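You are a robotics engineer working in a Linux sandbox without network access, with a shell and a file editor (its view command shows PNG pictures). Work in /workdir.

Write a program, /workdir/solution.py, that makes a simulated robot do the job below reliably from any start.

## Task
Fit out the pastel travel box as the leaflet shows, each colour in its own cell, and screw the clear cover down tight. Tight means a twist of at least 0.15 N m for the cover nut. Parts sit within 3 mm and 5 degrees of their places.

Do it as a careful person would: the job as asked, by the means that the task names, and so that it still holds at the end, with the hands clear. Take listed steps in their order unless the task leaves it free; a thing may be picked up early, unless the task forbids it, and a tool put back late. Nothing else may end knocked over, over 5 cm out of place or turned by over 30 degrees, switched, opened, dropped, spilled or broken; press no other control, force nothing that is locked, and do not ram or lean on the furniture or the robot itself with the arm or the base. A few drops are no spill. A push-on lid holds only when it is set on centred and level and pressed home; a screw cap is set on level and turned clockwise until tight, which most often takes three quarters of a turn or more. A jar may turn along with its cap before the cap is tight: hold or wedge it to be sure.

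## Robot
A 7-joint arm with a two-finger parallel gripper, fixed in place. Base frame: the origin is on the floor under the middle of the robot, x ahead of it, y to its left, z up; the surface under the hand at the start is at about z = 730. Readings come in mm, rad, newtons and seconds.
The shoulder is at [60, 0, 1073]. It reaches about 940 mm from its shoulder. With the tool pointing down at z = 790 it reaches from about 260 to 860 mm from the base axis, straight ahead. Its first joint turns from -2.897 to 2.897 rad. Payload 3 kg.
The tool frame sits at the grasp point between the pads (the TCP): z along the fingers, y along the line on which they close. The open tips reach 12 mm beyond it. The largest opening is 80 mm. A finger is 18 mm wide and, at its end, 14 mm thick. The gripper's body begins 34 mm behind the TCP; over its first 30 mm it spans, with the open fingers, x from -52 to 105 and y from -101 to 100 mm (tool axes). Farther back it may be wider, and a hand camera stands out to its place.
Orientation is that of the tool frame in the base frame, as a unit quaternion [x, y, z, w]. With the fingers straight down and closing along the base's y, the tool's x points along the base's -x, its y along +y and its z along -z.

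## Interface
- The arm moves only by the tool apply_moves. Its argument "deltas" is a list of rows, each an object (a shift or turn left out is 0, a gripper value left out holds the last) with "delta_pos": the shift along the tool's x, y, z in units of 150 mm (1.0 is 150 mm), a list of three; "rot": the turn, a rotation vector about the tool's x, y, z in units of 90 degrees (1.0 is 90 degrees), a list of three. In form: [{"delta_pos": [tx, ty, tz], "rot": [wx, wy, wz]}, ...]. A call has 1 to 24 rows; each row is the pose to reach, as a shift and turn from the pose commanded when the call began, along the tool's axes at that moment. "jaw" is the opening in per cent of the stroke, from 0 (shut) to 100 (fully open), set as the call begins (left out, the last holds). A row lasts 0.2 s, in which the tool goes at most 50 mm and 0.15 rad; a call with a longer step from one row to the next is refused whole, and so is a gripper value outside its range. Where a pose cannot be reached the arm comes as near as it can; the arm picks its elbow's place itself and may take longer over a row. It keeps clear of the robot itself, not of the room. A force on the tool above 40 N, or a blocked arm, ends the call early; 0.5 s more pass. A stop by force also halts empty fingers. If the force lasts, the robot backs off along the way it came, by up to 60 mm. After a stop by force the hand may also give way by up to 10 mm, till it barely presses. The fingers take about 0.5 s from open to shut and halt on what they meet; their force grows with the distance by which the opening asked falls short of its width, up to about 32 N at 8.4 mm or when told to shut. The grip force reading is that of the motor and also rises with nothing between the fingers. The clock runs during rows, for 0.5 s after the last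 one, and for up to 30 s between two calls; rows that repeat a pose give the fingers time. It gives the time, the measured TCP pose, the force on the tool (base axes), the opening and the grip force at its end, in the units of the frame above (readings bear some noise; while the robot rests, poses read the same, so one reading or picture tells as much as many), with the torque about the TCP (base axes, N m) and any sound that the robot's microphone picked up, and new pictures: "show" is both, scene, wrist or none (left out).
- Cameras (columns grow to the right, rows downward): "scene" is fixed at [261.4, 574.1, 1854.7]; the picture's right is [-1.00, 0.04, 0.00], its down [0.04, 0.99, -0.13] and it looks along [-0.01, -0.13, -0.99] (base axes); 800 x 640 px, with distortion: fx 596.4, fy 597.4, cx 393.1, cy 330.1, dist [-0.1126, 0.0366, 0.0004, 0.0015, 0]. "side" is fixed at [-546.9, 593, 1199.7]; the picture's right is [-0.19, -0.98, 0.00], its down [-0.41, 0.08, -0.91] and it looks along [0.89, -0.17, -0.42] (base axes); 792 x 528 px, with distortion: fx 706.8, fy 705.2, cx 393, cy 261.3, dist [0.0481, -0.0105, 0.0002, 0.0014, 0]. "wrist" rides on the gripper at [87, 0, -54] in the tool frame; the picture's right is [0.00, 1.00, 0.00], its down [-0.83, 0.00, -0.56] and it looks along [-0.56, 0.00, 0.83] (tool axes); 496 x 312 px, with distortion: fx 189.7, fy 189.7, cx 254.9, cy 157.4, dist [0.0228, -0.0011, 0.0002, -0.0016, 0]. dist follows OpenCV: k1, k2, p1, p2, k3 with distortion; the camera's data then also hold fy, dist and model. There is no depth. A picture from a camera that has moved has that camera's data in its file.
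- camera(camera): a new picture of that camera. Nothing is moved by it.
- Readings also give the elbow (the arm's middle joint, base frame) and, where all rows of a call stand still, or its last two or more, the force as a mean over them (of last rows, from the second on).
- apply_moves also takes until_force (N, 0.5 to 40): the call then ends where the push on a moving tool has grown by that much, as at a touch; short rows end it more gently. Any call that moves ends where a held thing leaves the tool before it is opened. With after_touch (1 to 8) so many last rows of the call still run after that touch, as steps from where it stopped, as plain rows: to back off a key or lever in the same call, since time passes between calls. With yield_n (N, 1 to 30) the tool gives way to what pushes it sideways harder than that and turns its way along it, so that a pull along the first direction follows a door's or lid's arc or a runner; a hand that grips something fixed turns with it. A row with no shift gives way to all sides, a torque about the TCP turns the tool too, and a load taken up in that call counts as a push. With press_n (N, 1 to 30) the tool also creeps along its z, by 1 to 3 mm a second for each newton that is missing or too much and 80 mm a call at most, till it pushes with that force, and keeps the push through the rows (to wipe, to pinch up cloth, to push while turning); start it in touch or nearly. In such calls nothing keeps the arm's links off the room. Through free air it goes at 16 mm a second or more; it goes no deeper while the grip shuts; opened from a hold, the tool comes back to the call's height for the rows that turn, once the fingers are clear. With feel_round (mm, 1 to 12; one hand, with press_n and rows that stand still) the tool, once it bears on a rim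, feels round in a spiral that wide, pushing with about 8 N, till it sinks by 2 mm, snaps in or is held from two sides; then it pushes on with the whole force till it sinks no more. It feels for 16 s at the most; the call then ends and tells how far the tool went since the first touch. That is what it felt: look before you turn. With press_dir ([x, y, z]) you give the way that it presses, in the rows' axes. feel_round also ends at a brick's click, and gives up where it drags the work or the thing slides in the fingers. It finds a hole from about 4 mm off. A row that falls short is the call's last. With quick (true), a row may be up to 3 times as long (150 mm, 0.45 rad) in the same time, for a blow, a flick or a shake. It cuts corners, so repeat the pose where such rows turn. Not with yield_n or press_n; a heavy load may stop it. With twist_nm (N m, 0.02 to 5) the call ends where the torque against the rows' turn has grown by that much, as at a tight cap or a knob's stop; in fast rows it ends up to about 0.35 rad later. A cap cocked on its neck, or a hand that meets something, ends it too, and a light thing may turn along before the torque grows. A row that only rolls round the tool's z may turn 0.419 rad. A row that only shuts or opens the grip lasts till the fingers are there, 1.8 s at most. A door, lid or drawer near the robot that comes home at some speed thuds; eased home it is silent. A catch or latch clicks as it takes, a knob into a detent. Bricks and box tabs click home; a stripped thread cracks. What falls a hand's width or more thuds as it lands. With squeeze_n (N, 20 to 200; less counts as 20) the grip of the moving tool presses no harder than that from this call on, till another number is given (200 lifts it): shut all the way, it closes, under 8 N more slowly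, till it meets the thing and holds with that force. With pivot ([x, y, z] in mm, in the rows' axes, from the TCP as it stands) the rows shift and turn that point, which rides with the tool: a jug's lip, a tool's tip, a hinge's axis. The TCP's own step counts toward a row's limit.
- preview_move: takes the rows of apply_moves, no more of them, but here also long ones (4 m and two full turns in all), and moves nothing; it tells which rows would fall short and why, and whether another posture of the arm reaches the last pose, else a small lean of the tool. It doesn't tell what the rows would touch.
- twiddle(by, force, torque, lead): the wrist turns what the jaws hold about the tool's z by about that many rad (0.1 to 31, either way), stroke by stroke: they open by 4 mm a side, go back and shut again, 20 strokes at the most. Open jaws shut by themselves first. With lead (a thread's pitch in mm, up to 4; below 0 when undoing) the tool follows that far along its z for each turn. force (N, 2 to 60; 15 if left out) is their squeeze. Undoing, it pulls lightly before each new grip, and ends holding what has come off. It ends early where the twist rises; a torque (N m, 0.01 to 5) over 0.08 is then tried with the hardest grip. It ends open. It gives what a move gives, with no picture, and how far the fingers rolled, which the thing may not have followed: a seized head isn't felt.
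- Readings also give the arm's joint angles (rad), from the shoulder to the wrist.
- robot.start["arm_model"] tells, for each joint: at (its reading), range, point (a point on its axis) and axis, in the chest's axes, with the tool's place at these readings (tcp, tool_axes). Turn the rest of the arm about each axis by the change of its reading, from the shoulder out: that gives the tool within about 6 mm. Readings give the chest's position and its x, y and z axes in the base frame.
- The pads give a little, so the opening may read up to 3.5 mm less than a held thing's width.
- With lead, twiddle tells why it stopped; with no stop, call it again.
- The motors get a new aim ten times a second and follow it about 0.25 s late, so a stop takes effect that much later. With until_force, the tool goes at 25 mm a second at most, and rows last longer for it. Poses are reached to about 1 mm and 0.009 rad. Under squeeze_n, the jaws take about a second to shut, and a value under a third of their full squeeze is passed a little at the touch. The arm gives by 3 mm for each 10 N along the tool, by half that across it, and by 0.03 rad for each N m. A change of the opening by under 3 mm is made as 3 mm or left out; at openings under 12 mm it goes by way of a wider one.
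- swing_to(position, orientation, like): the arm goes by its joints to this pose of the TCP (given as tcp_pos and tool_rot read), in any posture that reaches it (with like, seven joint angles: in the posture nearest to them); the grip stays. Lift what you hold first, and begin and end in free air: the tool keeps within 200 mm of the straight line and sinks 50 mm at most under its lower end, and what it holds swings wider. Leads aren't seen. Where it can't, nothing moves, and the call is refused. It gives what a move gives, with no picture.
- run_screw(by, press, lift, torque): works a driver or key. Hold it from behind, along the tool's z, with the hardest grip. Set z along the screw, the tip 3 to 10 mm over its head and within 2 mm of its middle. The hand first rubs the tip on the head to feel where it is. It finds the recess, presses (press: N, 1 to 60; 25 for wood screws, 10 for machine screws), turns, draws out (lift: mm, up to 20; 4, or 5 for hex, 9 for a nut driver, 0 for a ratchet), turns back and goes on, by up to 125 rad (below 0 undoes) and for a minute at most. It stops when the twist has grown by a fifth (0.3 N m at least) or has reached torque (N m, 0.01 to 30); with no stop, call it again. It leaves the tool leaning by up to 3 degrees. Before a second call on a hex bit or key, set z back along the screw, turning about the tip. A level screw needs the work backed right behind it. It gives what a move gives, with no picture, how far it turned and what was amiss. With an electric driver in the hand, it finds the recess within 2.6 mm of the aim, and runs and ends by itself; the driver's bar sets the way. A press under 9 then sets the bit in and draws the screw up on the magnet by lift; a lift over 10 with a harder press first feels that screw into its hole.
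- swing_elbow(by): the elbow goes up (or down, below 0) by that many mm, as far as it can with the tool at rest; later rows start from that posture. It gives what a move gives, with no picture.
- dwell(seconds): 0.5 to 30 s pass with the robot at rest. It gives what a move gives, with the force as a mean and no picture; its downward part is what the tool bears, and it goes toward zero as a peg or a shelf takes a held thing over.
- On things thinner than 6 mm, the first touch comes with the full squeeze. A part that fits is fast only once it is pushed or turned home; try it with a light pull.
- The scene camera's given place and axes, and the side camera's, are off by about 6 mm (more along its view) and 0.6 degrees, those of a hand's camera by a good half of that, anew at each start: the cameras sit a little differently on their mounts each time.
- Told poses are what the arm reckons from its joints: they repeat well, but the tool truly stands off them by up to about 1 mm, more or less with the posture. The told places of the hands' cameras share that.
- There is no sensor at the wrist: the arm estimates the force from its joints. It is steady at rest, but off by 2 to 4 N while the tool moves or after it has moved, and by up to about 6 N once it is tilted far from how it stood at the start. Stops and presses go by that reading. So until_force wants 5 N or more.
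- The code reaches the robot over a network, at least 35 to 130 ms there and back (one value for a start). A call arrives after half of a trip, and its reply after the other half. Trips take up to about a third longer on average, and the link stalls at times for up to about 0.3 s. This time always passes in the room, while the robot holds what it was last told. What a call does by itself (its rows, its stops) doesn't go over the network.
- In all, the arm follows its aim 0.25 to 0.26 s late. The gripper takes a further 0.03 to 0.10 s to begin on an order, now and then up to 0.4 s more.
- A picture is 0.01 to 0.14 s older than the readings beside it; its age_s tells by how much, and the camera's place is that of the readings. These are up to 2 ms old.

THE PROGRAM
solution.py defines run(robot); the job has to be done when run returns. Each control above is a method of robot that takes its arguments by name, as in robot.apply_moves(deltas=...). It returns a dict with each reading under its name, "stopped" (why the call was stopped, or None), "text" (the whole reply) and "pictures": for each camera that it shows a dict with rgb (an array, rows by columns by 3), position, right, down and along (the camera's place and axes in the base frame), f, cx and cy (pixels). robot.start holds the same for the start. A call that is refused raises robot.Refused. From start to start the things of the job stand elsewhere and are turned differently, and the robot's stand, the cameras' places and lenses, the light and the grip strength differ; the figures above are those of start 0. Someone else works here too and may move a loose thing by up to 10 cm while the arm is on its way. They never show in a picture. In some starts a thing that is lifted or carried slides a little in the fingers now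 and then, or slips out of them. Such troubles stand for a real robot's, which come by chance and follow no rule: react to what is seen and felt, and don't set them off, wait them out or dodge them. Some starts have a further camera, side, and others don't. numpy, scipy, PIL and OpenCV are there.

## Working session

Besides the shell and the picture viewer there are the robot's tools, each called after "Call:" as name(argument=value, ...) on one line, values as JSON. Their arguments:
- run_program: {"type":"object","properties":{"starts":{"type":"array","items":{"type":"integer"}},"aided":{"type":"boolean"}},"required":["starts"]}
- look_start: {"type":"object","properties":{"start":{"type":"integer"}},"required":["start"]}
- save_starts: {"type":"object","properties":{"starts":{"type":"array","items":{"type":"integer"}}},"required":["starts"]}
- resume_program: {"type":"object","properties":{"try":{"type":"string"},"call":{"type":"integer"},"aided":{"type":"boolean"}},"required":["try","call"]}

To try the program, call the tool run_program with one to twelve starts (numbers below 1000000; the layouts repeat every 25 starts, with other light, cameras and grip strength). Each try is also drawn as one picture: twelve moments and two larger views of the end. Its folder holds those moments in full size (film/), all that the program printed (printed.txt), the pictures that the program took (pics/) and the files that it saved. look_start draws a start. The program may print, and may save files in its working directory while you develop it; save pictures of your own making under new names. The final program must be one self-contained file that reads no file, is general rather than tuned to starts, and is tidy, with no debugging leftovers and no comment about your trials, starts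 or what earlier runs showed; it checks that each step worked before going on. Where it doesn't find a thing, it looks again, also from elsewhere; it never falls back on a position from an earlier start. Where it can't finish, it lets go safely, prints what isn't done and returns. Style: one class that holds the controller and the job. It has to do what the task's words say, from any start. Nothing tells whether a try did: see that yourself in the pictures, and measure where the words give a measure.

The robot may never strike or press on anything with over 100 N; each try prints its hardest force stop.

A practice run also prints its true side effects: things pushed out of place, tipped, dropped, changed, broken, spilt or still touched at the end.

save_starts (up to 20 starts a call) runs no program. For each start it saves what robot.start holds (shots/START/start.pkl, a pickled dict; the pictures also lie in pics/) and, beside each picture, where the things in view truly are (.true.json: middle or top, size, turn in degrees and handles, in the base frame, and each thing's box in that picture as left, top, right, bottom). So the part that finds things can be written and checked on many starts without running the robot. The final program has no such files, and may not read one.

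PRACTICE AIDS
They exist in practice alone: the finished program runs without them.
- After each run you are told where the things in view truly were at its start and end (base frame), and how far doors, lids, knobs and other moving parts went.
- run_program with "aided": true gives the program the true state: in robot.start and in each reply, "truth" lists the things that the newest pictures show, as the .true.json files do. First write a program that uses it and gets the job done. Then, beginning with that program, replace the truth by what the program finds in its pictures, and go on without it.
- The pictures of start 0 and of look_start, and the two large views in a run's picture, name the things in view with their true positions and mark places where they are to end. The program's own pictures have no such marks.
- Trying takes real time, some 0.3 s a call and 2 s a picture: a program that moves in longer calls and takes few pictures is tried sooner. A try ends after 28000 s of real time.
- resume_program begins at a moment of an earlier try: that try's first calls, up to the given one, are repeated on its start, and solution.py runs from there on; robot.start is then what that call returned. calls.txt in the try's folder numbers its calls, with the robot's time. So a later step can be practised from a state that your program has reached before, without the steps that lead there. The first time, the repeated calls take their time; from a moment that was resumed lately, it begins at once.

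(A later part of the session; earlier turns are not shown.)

View /tmp/a.png

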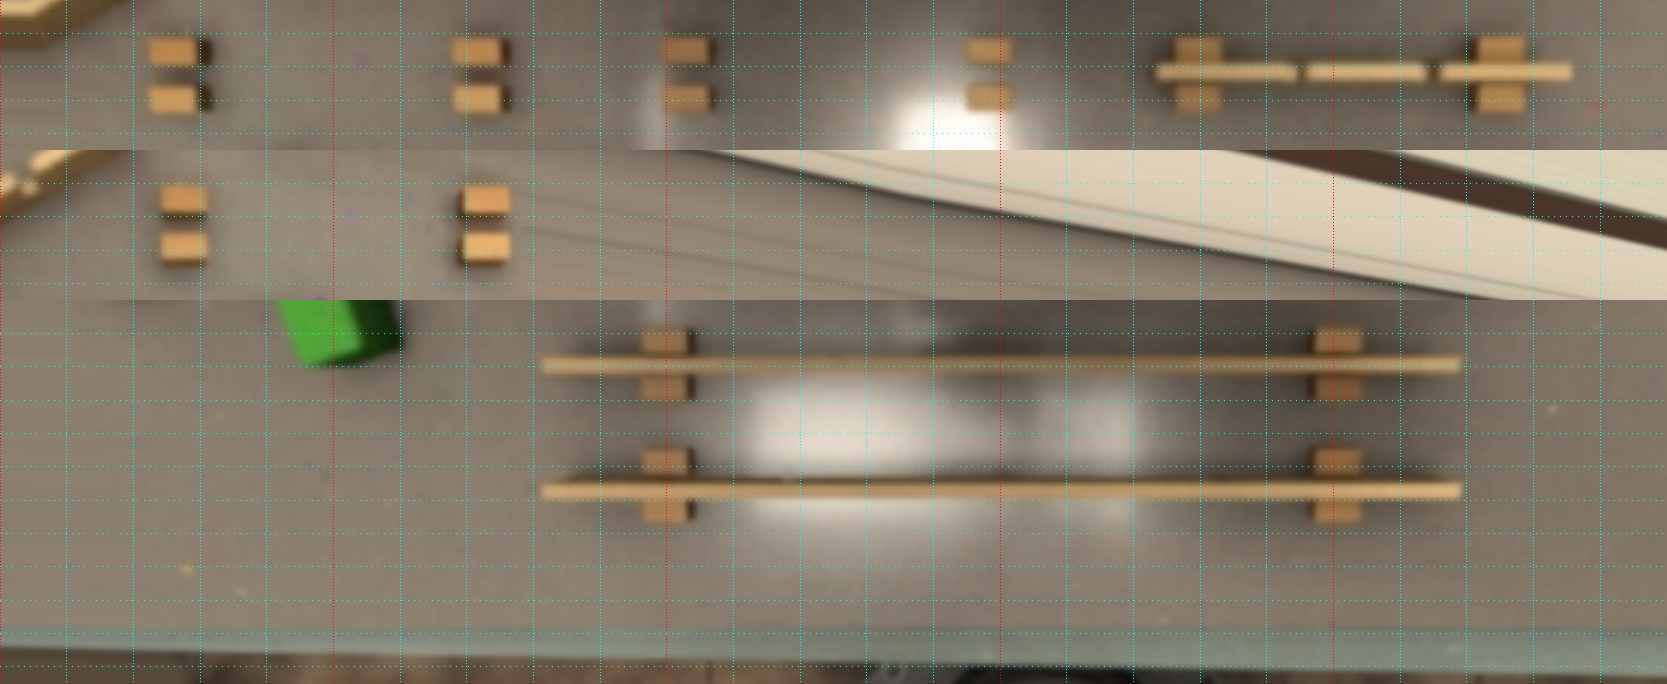

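```bash
cd /workdir && ls && ls src dev runs && wc -l src/*.py dev/*.py && cat dev/mk.sh && cat src/a_geometry.py src/b_constants.py
```

```text
dev
main.py
pics
runs
shots
solution.py
src
start0
dev:
base.py
cam.py
core.py
geo.py
geo2.py
log.py
mk.sh
o25.py
off.py
sh.py
sheet.py
t_box.py
t_cand.py
t_det.py
t_dim.py
t_map.py
x1.py
x2.py
x3.py

runs:
003_start0
004_start0
005_start0
006_start0
007_start0
008_start0
009_start0
010_start1
010_start10
010_start11
010_start12
010_start2
010_start3
010_start4
010_start5
010_start6
010_start7
010_start8
010_start9

src:
a_geometry.py
b_constants.py
c_motion.py
d_vision.py
e_box.py
f_parts.py
  163 src/a_geometry.py
   61 src/b_constants.py
  146 src/c_motion.py
  156 src/d_vision.py
   72 src/e_box.py
  109 src/f_parts.py
   26 dev/base.py
   26 dev/cam.py
   46 dev/core.py
   38 dev/geo.py
   23 dev/geo2.py
   15 dev/log.py
    8 dev/o25.py
   26 dev/off.py
    4 dev/sh.py
   15 dev/sheet.py
    9 dev/t_box.py
   14 dev/t_cand.py
   16 dev/t_det.py
   15 dev/t_dim.py
   17 dev/t_map.py
   14 dev/x1.py
   14 dev/x2.py
   22 dev/x3.py
 1055 total
#!/bin/bash
# mk.sh [dev files...] : builds main.py from src and solution.py = main + dev files
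cd /workdir; cat src/*.py > main.py; cat main.py "$@" > solution.py
"""Fit out the pastel travel box and screw its clear cover down.

Lengths are in mm and angles in degrees. Poses are 4 x 4 matrices in the base frame.
The box's own frame has its origin under the middle of the body, x along it and the handle at -y.
A solid is a pair of a pose and half sizes.
"""
from itertools import product
from types import SimpleNamespace

import cv2
import numpy as np
from numpy.linalg import inv, norm
from scipy.ndimage import maximum_filter
from scipy.optimize import linear_sum_assignment
from scipy.spatial.transform import Rotation

UP = np.array([0.0, 0.0, 1.0])
CORNERS = np.array(list(product((-1, 1), repeat=3)), float)
CELL = 2  # mm per pixel of a plan


def shift(x=0.0, y=0.0, z=0.0):
    pose = np.eye(4)
    pose[:3, 3] = x, y, z
    return pose


def spin(vector):
    """The pose that turns by a rotation vector given in degrees."""
    pose = np.eye(4)
    pose[:3, :3] = cv2.Rodrigues(np.radians(np.asarray(vector, float)))[0]
    return pose


def turn(axis, angle):
    return spin(np.eye(3)["xyz".index(axis)] * angle)


def nudge(step):
    return shift(*step[:3]) @ spin(step[3:6])


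def rotation_of(pose):
    return Rotation.from_matrix(pose[:3, :3]).as_rotvec(degrees=True)


def carry(pose, points):
    return np.asarray(points, float) @ pose[:3, :3].T + pose[:3, 3]


def unit(vectors):
    return vectors / (norm(vectors, axis=-1, keepdims=True) + 1e-12)


def wrap(angle, period=360):
    return (angle + period / 2) % period - period / 2


def azimuth(vector):
    return np.degrees(np.arctan2(vector[1], vector[0]))


def angle_between(a, b):
    return np.degrees(np.arctan2(norm(np.cross(a, b)), np.dot(a, b)))


def swing(a, b):
    """The shortest rotation vector that takes direction a to direction b."""
    return unit(np.cross(a, b)) * angle_between(a, b)


def block(xs, ys, zs, pose=np.eye(4)):
    bounds = np.array([xs, ys, zs], float)
    return pose @ shift(*bounds.mean(1)), np.ptp(bounds, axis=1) / 2


def moved(pose, solids):
    return [(pose @ place, half) for place, half in solids]


def gaps(first, second):
    """For each pair of solids, their widest separation along any axis; below 0 they overlap."""
    (pose_a, half_a), (pose_b, half_b) = ([np.array(column) for column in zip(*s)] for s in (first, second))
    axes_a, axes_b = np.broadcast_arrays(pose_a[:, None, :3, :3].swapaxes(2, 3),
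                                         pose_b[None, :, :3, :3].swapaxes(2, 3))
    crossed = np.cross(axes_a[:, :, :, None], axes_b[:, :, None]).reshape(len(first), len(second), 9, 3)
    axes = np.concatenate([axes_a, axes_b, unit(crossed + 1e-6 * UP)], 2)
    apart = abs(axes @ (pose_a[:, None, :3, 3:] - pose_b[None, :, :3, 3:]))
    apart -= abs(axes @ axes_a.swapaxes(2, 3)) @ half_a[:, None, :, None]
    apart -= abs(axes @ axes_b.swapaxes(2, 3)) @ half_b[None, :, :, None]
    return apart.max((2, 3))


def hidden(eye, points, solids):
    """Which points lie behind or inside one of the solids, seen from the eye."""
    blocked = np.zeros(points.shape[:-1], bool)
    for pose, half in solids:
        origin = (eye - pose[:3, 3]) @ pose[:3, :3]
        slope = 1 / ((points - eye) @ pose[:3, :3] + 1e-9)
        middle, extent = -origin * slope, (half - 0.3) * abs(slope)
        enter, leave = (middle - extent).max(-1), (middle + extent).min(-1)
        blocked |= (enter < leave) & (enter < 1) & (leave > 0)
    return blocked


def taps(image, yaw, xs, ys):
    """Copies of a plan, each shifted to bring one point of a turned grid onto the origin."""
    points = np.rint(carry(turn("z", yaw), [(x, y, 0) for x in xs for y in ys])[:, :2] / CELL).astype(int)
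    rim = abs(points).max()
    padded, (height, width) = np.pad(image, rim), image.shape
    return np.array([padded[y:y + height, x:x + width] for x, y in points + rim])


def rectangle(half_x, half_y):
    return [(half_x, -half_y), (half_x, half_y), (-half_x, half_y), (-half_x, -half_y)]


def circle(radius, sides=24):
    angles = np.arange(sides) * 2 * np.pi / sides
    return radius * np.c_[np.cos(angles), np.sin(angles)]


def prism(outline, low, high, cap, pose=np.eye(4)):
    """Samples along the convex edges of a prism with an anticlockwise outline.

    Each holds a point, the edge's direction, the vectors across its two faces and their normals.
    Short edges are sampled more densely, so that they count too.
    """
    def steps(length):
        count = max(1, round(np.sqrt(length * 2.5) - 1))
        return (np.arange(count) + 0.5) / count * length

    corners, rise, samples = np.c_[outline, np.zeros(len(outline))], UP * (high - low), []
    for before, here, after in zip(np.roll(corners, 1, 0), corners, np.roll(corners, -1, 0)):
        arriving, leaving = unit(here - before), unit(after - here)
        out = np.cross(leaving, UP)
        for step in steps(norm(after - here)):
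            samples.append([here + leaving * step + UP * high, leaving, -out * cap, -rise, UP, out])
            samples.append([here + leaving * step + UP * low, leaving, -out * cap, rise, -UP, out])
        if np.cross(arriving, leaving)[2] > 0:
            samples += [[here + UP * (low + step), UP, before - here, after - here, np.cross(arriving, UP), out]
                        for step in steps(high - low)]
    samples = np.array(samples) @ pose[:3, :3].T
    samples[:, 0] += pose[:3, 3]
    return samples


def marking(outline, pose):
    """Samples along the border of a flat shape."""
    samples = prism(outline, 0, 0, 100, pose)
    samples = samples[samples[:, 4] @ pose[:3, 2] > 0.5]
    samples[:, 5] = -samples[:, 4]
    return samples


def notched(half_x, half_y, places, depth):
    """One long side of an outline, from -x to +x, with notches 5 mm wide."""
    side = [(-half_x, half_y)]
    for x in places:
        side += [(x - 2.5, half_y), (x - 2.5, half_y + depth), (x + 2.5, half_y + depth), (x + 2.5, half_y)]
    return side + [(half_x, half_y)]


DOWN = turn("x", 180)
TABLE_Z = 730
FLOOR, RIM, STUD_TOP, STUD_X = 9, 30, 50, 144
SHORT_SLOTS, LONG_SLOTS = (-64, 0, 64), (19, -19)
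CELLS = {colour: (x, y)
         for y, row in ((38, ("yellow", "orange", "red", "pink")),
                        (0, ("green", "teal", "blue", "purple")),
                        (-38, ("white", "grey", "brown", "black")))
         for x, colour in zip((-96, -32, 32, 96), row)}

WARM, BRIGHT = np.array([1.0, 0.0, -1.0]), np.ones(3)
WELL = ([(x, y) for x, y in notched(126, 55, SHORT_SLOTS, 5)]
        + [(y, -x) for x, y in notched(55, 126, (-19, 19), 5)[1:-1]])
WELL += [(-x, -y) for x, y in WELL]
BOX = SimpleNamespace(
    tone=WARM,
    edges=np.concatenate([prism(rectangle(160, 67), 0, RIM, 12), prism(WELL, FLOOR, RIM, 12)]),
    solids=[block((-160, 160), (-67, 67), (0, FLOOR)),
            block((-160, 160), (55, 67), (0, RIM)), block((-160, 160), (-67, -55), (0, RIM)),
            block((126, 160), (-67, 67), (0, RIM)), block((-160, -126), (-67, 67), (0, RIM)),
            block((141, 147), (-3, 3), (RIM, STUD_TOP)), block((-147, -141), (-3, 3), (RIM, STUD_TOP)),
            block((-52, 52), (-88, -67), (8, 22))])
BOARD = shift(0, 0, 6) @ turn("x", 60) @ shift(0, 150, 0)
LEAFLET = SimpleNamespace(
    tone=BRIGHT,
    edges=marking(rectangle(211.5, 150), BOARD),
    solids=[block((-212, 212), (-152, 152), (-6, 0), BOARD), block((-150, 150), (10, 170), (0, 12))])
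LYING = [shift(z=-4) @ turn("x", 90), shift(z=-4) @ turn("x", -90)]
SHORT = SimpleNamespace(
    name="short divider", count=3, half=np.array([59, 2, 8]), tone=WARM,
    levels=[9], rise=4, yaw_step=4, rests=LYING, spread=(4, 3, 4, 2, 4, 2),
    edges=prism([(-59, -8), (59, -8)] + notched(59, 8, (-19, 19), -8)[::-1], -2, 2, 16, turn("x", 90)))
LONG = SimpleNamespace(
    name="long divider", count=2, half=np.array([130, 2, 8]), tone=WARM,
    levels=[9], rise=4, yaw_step=2, rests=LYING, spread=(4, 3, 4, 2, 4, 2),
    edges=prism(notched(130, -8, SHORT_SLOTS, 8) + [(130, 8), (-130, 8)], -2, 2, 16, turn("x", 90)))
PASTEL = SimpleNamespace(
    name="pastel", count=12, half=np.array([25, 9.5, 9.5]), tone=None,
    levels=[17, 9], rise=8, yaw_step=10, rests=[turn("x", 22), turn("x", -22), turn("y", 12), turn("y", -12)],
    spread=(3, 3, 4, 6, 5, 4),
    edges=prism(rectangle(24.4, 8.9), -8.9, 8.9, 18))
NUT = SimpleNamespace(
    name="nut", count=2, half=np.array([12.2, 12.2, 7]), tone=None,
    levels=[9], rise=4, yaw_step=180, rests=[turn("z", yaw) @ turn("y", 55) for yaw in range(0, 360, 45)],
    spread=(3, 3, 4, 6, 6, 0),
    edges=np.concatenate([prism(circle(12.1), -3, 6.3, 20), marking(circle(3.4, 12), shift(z=6.3))]))
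KNOB = prism(circle(10.4), 11, 21.8, 20)
COVER = SimpleNamespace(
    name="cover", count=1, half=np.array([160, 67, 2]), tone=None,
    levels=[4], rise=2, yaw_step=2, rests=[], spread=(3, 3, 2, 0.5, 0.5, 1),
    edges=np.concatenate([KNOB[KNOB[:, 0, 2] > 11.1]] + [marking(circle(radius, 14), shift(x, 0, 2))
                                                        for x in (-STUD_X, STUD_X) for radius in (3.3, 7)]))
KINDS = (LONG, SHORT, COVER, PASTEL, NUT)
for _kind in KINDS:
    _kind.solids = [(np.eye(4), _kind.half)] + [block((-11, 11), (-11, 11), (2, 24))] * (_kind is COVER)


class Trouble(Exception):
    """A step did not work."""
```

```bash
cd /workdir && cat src/c_motion.py src/d_vision.py
```

```text
class BoxFitter:
    """Drives the arm, finds the parts with the cameras and does the job."""

    def __init__(self, robot):
        self.robot = robot
        self.arm = robot.start["arm_model"]
        self.chest = shift(*robot.start["chest position"])
        self.chest[:3, :3] = np.transpose(robot.start["chest axes"])
        self.shoulder = carry(self.chest, self.arm["point"][1])
        self.random = np.random.default_rng(0)
        self.lens, self.white = np.eye(4), np.ones(3)
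        self.box = self.bench = self.leaflet = None
        self.parts = []
        self.held = self.grip = None
        self.note(robot.start)
        self.aim = self.tool.copy()

    # ---- the arm ----

    def note(self, reply):
        self.tool = shift(*reply["tcp_pos"])
        self.tool[:3, :3] = Rotation.from_quat(reply["tool_rot"]).as_matrix()
        self.width, self.force = reply["width"], np.array(reply["ft_force"])
        self.joints = np.array(reply["joint angles"])
        return reply

    def follow(self, path, **options):
        """Run through the poses; tell why the arm stopped early, if it did."""
        for first in range(0, len(path), 24):
            rows = path[first:first + 24]
            steps = [inv(self.aim) @ pose for pose in rows]
            deltas = [{"delta_pos": list(step[:3, 3] / 150), "rot": list(rotation_of(step) / 90)} for step in steps]
            reply = self.note(self.robot.apply_moves(deltas=deltas, **options))
            self.aim = self.tool.copy() if reply["stopped"] else rows[-1]
            if reply["stopped"]:
                return reply["stopped"]
        return None

    def attitude(self, pose):
        """The tool's lean, its bearing from the shoulder, and its heading within the wrist's range."""
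        lean = swing(-UP, pose[:3, 2])
        bearing = azimuth(pose[:3, 3] - self.shoulder)
        return lean, bearing, (azimuth((spin(-lean) @ pose)[:3, 0]) - bearing - 45) % 360 + 45

    def line(self, start, end, step=40):
        """Rows along a straight line that turn the wrist the way round that it can go."""
        (lean_a, bearing_a, heading_a), (lean_b, bearing_b, heading_b) = self.attitude(start), self.attitude(end)
        yaw = heading_b - heading_a + wrap(bearing_b - bearing_a)
        way = end[:3, 3] - start[:3, 3]
        count = int(max(norm(way) / step, np.hypot(abs(yaw) * 1.05, norm(lean_b - lean_a) * 1.2) / 7.5)) + 1
        return [shift(*(start[:3, 3] + way * t)) @ spin(lean_a + (lean_b - lean_a) * t)
                @ turn("z", bearing_a + heading_a + yaw * t) @ DOWN for t in np.arange(1, count + 1) / count]

    def move(self, goal, step=40, **options):
        return self.follow(self.line(self.aim, goal, step), **options)

    def set_jaws(self, opening, **options):
        self.follow([self.aim] * 2, jaw=opening / 0.8, **options)

    def reaches(self, pose):
        wrist = pose[:3, 3] - 207 * pose[:3, 2] - self.shoulder
        stretch = np.hypot(wrist @ pose[:3, 2], norm(wrist @ pose[:3, :2]) - 88)
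        return stretch < 700 and norm((pose[:3, 3] - self.shoulder)[:2]) > 270 and 72 < self.attitude(pose)[2] < 378

    def hand(self, opening):
        """The solids of the hand in the tool's frame: finger tips, finger roots, body, camera, wrist."""
        inner = opening / 2
        fingers = [block((-9, 9), (side * inner, side * (inner + thickness)), span)
                   for thickness, span in ((14, (-12, 12)), (26, (-36, -12))) for side in (1, -1)]
        return fingers + [block((-19, 19), (-94, 94), (-60, -34)), block((-24, 24), (-101, 101), (-66, -41)),
                          block((-30, 30), (-98, 98), (-100, -66)), block((-52, 0), (-17, 17), (-85, -39)),
                          block((20, 106), (-15, 15), (-110, -40)), block((-55, 55), (-55, 55), (-290, -100))]

    def fixtures(self):
        return moved(self.box, BOX.solids) + moved(self.leaflet, LEAFLET.solids)

    def obstacles(self, *spared):
        return self.fixtures() + [solid for part in self.parts if all(part is not p for p in (self.held, *spared))
                                  for solid in moved(part.pose, part.kind.solids)]

    def clearance(self, poses, obstacles):
        """The least gap between the hand, with what it holds, and the obstacles."""
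        hand = self.hand(self.width) + (moved(self.grip, self.held.kind.solids) if self.held else [])
        return min(gaps(moved(pose, hand), obstacles).min() for pose in poses)

    def travel(self, goal, **options):
        """Go to a pose in free air: directly, or else higher up and along the lane in front of the leaflet."""
        def lifted(pose, height, lane=np.inf):
            x, y, z = carry(inv(self.bench), pose[:3, 3])
            return shift(*(self.bench[:3, :3] @ [0, min(y, lane) - y, max(z, height) - z])) @ pose

        routes = [[]] + [[lifted(self.aim, z), lifted(goal, z)] for z in (75, 110)]
        routes += [[lifted(self.aim, z, 130), lifted(self.aim, z, y), lifted(goal, z, y), lifted(goal, z, 130)]
                   for z, y in ((110, 50), (110, -10), (170, -50))]
        obstacles = self.obstacles() + [block((-900, 900), (-400, 600), (-50, 0), self.bench)]
        wanted = min(14, self.clearance([self.aim, goal], obstacles) - 1)
        best, widest = None, -np.inf
        for route in routes:
            stops = [self.aim] + route + [goal]
            path = [row for a, b in zip(stops, stops[1:]) for row in self.line(a, b)]
            gap = self.clearance(path, obstacles)
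            if gap > widest:
                best, widest = path, gap
            if gap >= wanted:
                break
        stopped = self.follow(best + [goal], **options)
        if stopped:
            raise Trouble(f"the way was cut short ({stopped})")
        self.settle(goal)

    def settle(self, goal):
        """Make sure that the arm has arrived, with its elbow up and its aim where the tool is."""
        def astray(distance, angle):
            error = inv(goal) @ self.tool
            return norm(error[:3, 3]) > distance or norm(rotation_of(error)) > angle

        if astray(3, 1.5) or abs(self.joints[2]) > 0.7:
            try:
                self.note(self.robot.swing_to(position=list(goal[:3, 3]), like=list(self.posture(goal)),
                                              orientation=list(Rotation.from_matrix(goal[:3, :3]).as_quat())))
                self.aim = goal
            except self.robot.Refused:
                self.aim = self.tool.copy()
        if astray(5, 3):
            raise Trouble("the arm cannot get there")

    def posture(self, goal):
        """Joint angles for a pose, with the elbow up."""
        _, bearing, heading = self.attitude(goal)
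        joints = np.array([np.radians(bearing), 0.5, 0, 2.0, 0, 0.7, np.radians(180 - heading)])
        home = shift(*self.arm["tcp"])
        home[:3, :3] = np.transpose(self.arm["tool_axes"])
        for _ in range(40):
            pose, axes, points = self.chest, [], []
            for angle, at, axis, point in zip(joints, self.arm["at"], self.arm["axis"], self.arm["point"]):
                axes.append(pose[:3, :3] @ axis)
                points.append(carry(pose, point))
                pose = pose @ shift(*point) @ spin(np.degrees(angle - at) * np.array(axis)) @ inv(shift(*point))
            pose = pose @ home
            slopes = np.c_[np.cross(axes, pose[:3, 3] - points) / 300, axes].T
            error = np.r_[(goal - pose)[:3, 3] / 300, np.radians(rotation_of(goal @ inv(pose)))]
            centring = np.array([0, 0, 0.004, 0, 0.002, 0, 0])
            step = np.linalg.solve(slopes.T @ slopes + np.diag(centring + 0.01), slopes.T @ error - centring * joints)
            joints = np.clip(joints + np.clip(step, -0.3, 0.3), *np.transpose(self.arm["range"]))
        return joints

    # ---- the cameras ----

    def view_of(self, picture, on_hand):
        pose = shift(*picture["position"])
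        axes = np.column_stack([picture["right"], picture["down"], picture["along"]])
        pose[:3, :3] = Rotation.from_matrix(axes).as_matrix()
        return SimpleNamespace(
            image=cv2.GaussianBlur(picture["rgb"].astype(np.float32), (0, 0), 0.6), pose=pose, tool=self.tool,
            focal=np.array([picture["f"], picture.get("fy", picture["f"])]), on_hand=on_hand,
            centre=np.array([picture["cx"], picture["cy"]]), distortion=picture.get("dist", [0] * 5),
            fingers=moved(self.tool, [(pose, half + 1) for pose, half in self.hand(self.width)[:4]]) * on_hand)

    def look(self, camera="wrist"):
        return self.view_of(self.robot.camera(camera=camera)["pictures"][camera], camera == "wrist")

    def eye(self, view):
        return view.pose @ self.lens if view.on_hand else view.pose

    @staticmethod
    def project(view, points):
        """Pixels of points given in the camera's frame."""
        x, y = (np.clip(points[..., k] / np.maximum(points[..., 2], 1), -2, 2) for k in (0, 1))
        k1, k2, p1, p2, k3 = view.distortion
        r = np.minimum(x * x + y * y, 3)
        gain = 1 + r * (k1 + r * (k2 + r * k3))
        return view.centre + view.focal * np.stack([x * gain + 2 * p1 * x * y + p2 * (r + 2 * x * x),
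                                                    y * gain + p1 * (r + 2 * y * y) + 2 * p2 * x * y], -1)

    def sight(self, view, points, solids=()):
        """The pixels of points, and which of them the view shows."""
        eye = self.eye(view)
        pixels = self.project(view, carry(inv(eye), points))
        inside = ((pixels > 2) & (pixels < np.array(view.image.shape[1::-1]) - 3)).all(-1)
        inside[inside] = ~hidden(eye[:3, 3], points[inside], view.fingers + list(solids))
        return pixels, inside

    @staticmethod
    def sample(view, pixels):
        return cv2.remap(view.image, pixels.astype(np.float32), None, cv2.INTER_LINEAR, None, cv2.BORDER_REPLICATE)

    def plan_view(self, view, plane, xs, ys, solids=()):
        """The picture redrawn on a plane, and where that is valid."""
        x, y = np.meshgrid(xs, ys)
        pixels, valid = self.sight(view, carry(plane, np.dstack([x, y, 0 * x])), solids)
        return self.sample(view, pixels), valid

    def colours(self, views, plane, half):
        """The colours that the views show on a patch of a plane."""
        shown = [self.plan_view(view, plane, *(np.linspace(-h, h, 9) for h in half)) for view in views]
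        return np.concatenate([image[valid] for image, valid in shown] + [np.full((1, 3), 100)])

    def probe(self, kind, pose, view, solids, spread, radius):
        """Search a view across each visible edge of a model.

        For every sample it gives how its pixel moves with the unknowns, and a table of the nearest
        edge in the picture, and of that edge's strength, for each quarter pixel of such a move.
        """
        eye = self.eye(view)
        edges, camera = kind.edges, inv(eye) @ pose
        facing = np.einsum("nfk,nk->nf", edges[:, 4:], inv(camera)[:3, 3] - edges[:, 0]) > 0
        outline, sharp = facing.sum(1) == 1, (edges[:, 4] * edges[:, 5]).sum(1) < 0.5
        pixels, seen = self.sight(view, carry(pose, edges[:, 0]), solids)
        ends = self.project(view, carry(camera, edges[:, :1] + edges[:, 1:4])) - pixels[:, None]
        along = unit(ends[:, 0])
        across = along[:, ::-1] * [-1, 1]
        widths = np.einsum("nfk,nk->nf", ends[:, 1:], across) * facing
        seen &= (outline | facing.all(1) & sharp) & ~(facing & (abs(widths) < 2.2)).any(1) | outline & ~sharp & seen
        if seen.sum() < 4:
            return None
        points, pixels, along, across = edges[seen, 0], pixels[seen], along[seen], across[seen]
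        inward = np.sign(widths.sum(1))[seen] * outline[seen]

        slopes = []
        for k in np.flatnonzero(spread):
            step = np.eye(12)[k] * spread[k] / 100
            change = self.project(view, carry(inv(nudge(step[6:])) @ camera @ nudge(step), points)) - pixels
            slopes.append(100 * (change * across).sum(1))

        offsets = np.arange(-4 * radius - 3, 4 * radius + 4) / 4
        lines = pixels[:, None] + offsets[:, None] * across[:, None]
        profile = sum(self.sample(view, lines + k * along[:, None]) for k in (-1, 0, 1)) / 3
        rise = cv2.GaussianBlur(profile[:, 6:] - profile[:, :-6], (7, 1), 1.5)
        grey = rise.mean(2)
        contrast = np.sqrt(grey ** 2 + 3 * ((rise - grey[..., None]) ** 2).sum(2))
        strength = contrast / (contrast + 0.08 * (profile[:, 3:-3].mean(2) + 30))
        if kind.tone is not None:
            strength *= np.where(inward[:, None] * (rise @ kind.tone) < 0, 0.4, 1)
        peaks = (contrast == maximum_filter(contrast, (1, 7))) & (strength > 0.25)
        peaks[:, [0, -1]] = False
        index = np.arange(peaks.shape[1])
        before = np.maximum.accumulate(np.where(peaks, index, -999), 1)
        after = np.minimum.accumulate(np.where(peaks, index, 999)[:, ::-1], 1)[:, ::-1]
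        nearest = np.where(index - before < after - index, before, after)
        return np.transpose(slopes), nearest / 4 - radius, np.take_along_axis(strength, nearest.clip(0, index[-1]), 1)

    def fit(self, kind, pose, views, spread, solids=(), starts=150, lens=(0,) * 6):
        """Move a model till its edges lie on those in the views; give its pose and how well they agree.

        The spread tells how far off the pose may be along and about its own axes. With a spread for
        the lens, the hand camera's mounting is corrected along with it.
        """
        spread = np.r_[spread, lens].astype(float)
        free = spread > 0
        origin, mount, found, quality = pose, self.lens, np.zeros(free.sum()), 0
        nearest = min(norm(self.eye(view)[:3, 3] - pose[:3, 3]) / view.focal[0] for view in views)
        size = norm(kind.edges[:, 0], axis=1).max()
        wide = int(np.clip(2 * (spread[:3].max() + size * np.radians(spread[3:].max())) / nearest, 5, 40))
        for radius, count in ((wide, starts), (6, starts // 4), (4, 1)):
            probes = [p for view in views if (p := self.probe(kind, pose, view, solids, spread, radius))]
            if not probes:
                return origin, 0
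            slopes, targets, strengths = (np.concatenate(column) for column in zip(*probes))
            squares = (slopes[:, :, None] * slopes[:, None]).reshape(len(slopes), -1)
            steps = self.random.normal(size=(max(count, 1), len(found))) * radius / wide
            steps[0] = 0
            for blur in (3, 2, 2, 1.4, 1, 1, 0.7, 0.7):
                moves = steps @ slopes.T
                cells = np.arange(len(slopes)), np.clip((moves + radius) * 4 + 0.5, 0, 8 * radius).astype(int)
                misses = targets[cells] - moves
                weights = strengths[cells] * np.exp(-0.5 * (misses / blur) ** 2)
                normal = (weights @ squares).reshape(len(steps), len(found), -1) + 2 * np.eye(len(found))
                pull = (weights * misses) @ slopes - 2 * (found + steps)
                steps += np.linalg.solve(normal, pull[..., None])[..., 0]
            best = np.argmax(weights.mean(1) - 0.004 * ((found + steps) ** 2).sum(1))
            found, quality = found + steps[best], weights[best].mean()
            step = np.zeros(12)
            step[free] = found * spread[free]
            pose, self.lens = origin @ nudge(step), mount @ nudge(step[6:])
        return pose, quality

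    # ---- the box and the leaflet ----

    def spot_box(self, view):
        """The best match in a view for a brown frame round a pale floor: its score and pose."""
        cell = 5
        xs, ys = np.arange(-600, 1100, cell), np.arange(-1100, 1100, cell)
        image, valid = self.plan_view(view, shift(z=TABLE_Z + 35), xs, ys)
        logs = np.log(image + 15)
        warmth, light = logs @ WARM, logs.mean(2)
        x, y = np.meshgrid(*[np.arange(-40, 41) * cell] * 2)
        best = (-np.inf, None)
        for yaw in range(0, 180, 5):
            u, v = abs(carry(turn("z", -yaw), np.dstack([x, y, 0 * x])).transpose(2, 0, 1)[:2])
            well, body, margin = (u < 124) & (v < 52), (u < 160) & (v < 68), (u < 180) & (v < 88)
            score = 0
            for channel, area, mark in ((warmth, margin, body & ~well), (light, body, well)):
                pattern, area = area * (mark - mark[area].mean()) / mark[area].std() / area.sum(), area / area.sum()
                mean, square, match = (cv2.filter2D(a.astype(np.float32), -1, k) for a, k in
                                       ((channel, area), (channel ** 2, area), (channel, pattern)))
                score = score + match / np.sqrt(np.maximum(square - mean ** 2, 0) + 0.01) / 2
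            score *= cv2.filter2D(valid.astype(np.float32), -1, body / body.sum()) > 0.8
            row, column = np.unravel_index(score.argmax(), score.shape)
            if score.max() > best[0]:
                best = (score.max(), shift(xs[column], ys[row], TABLE_Z + 8) @ turn("z", yaw))
        return best
```

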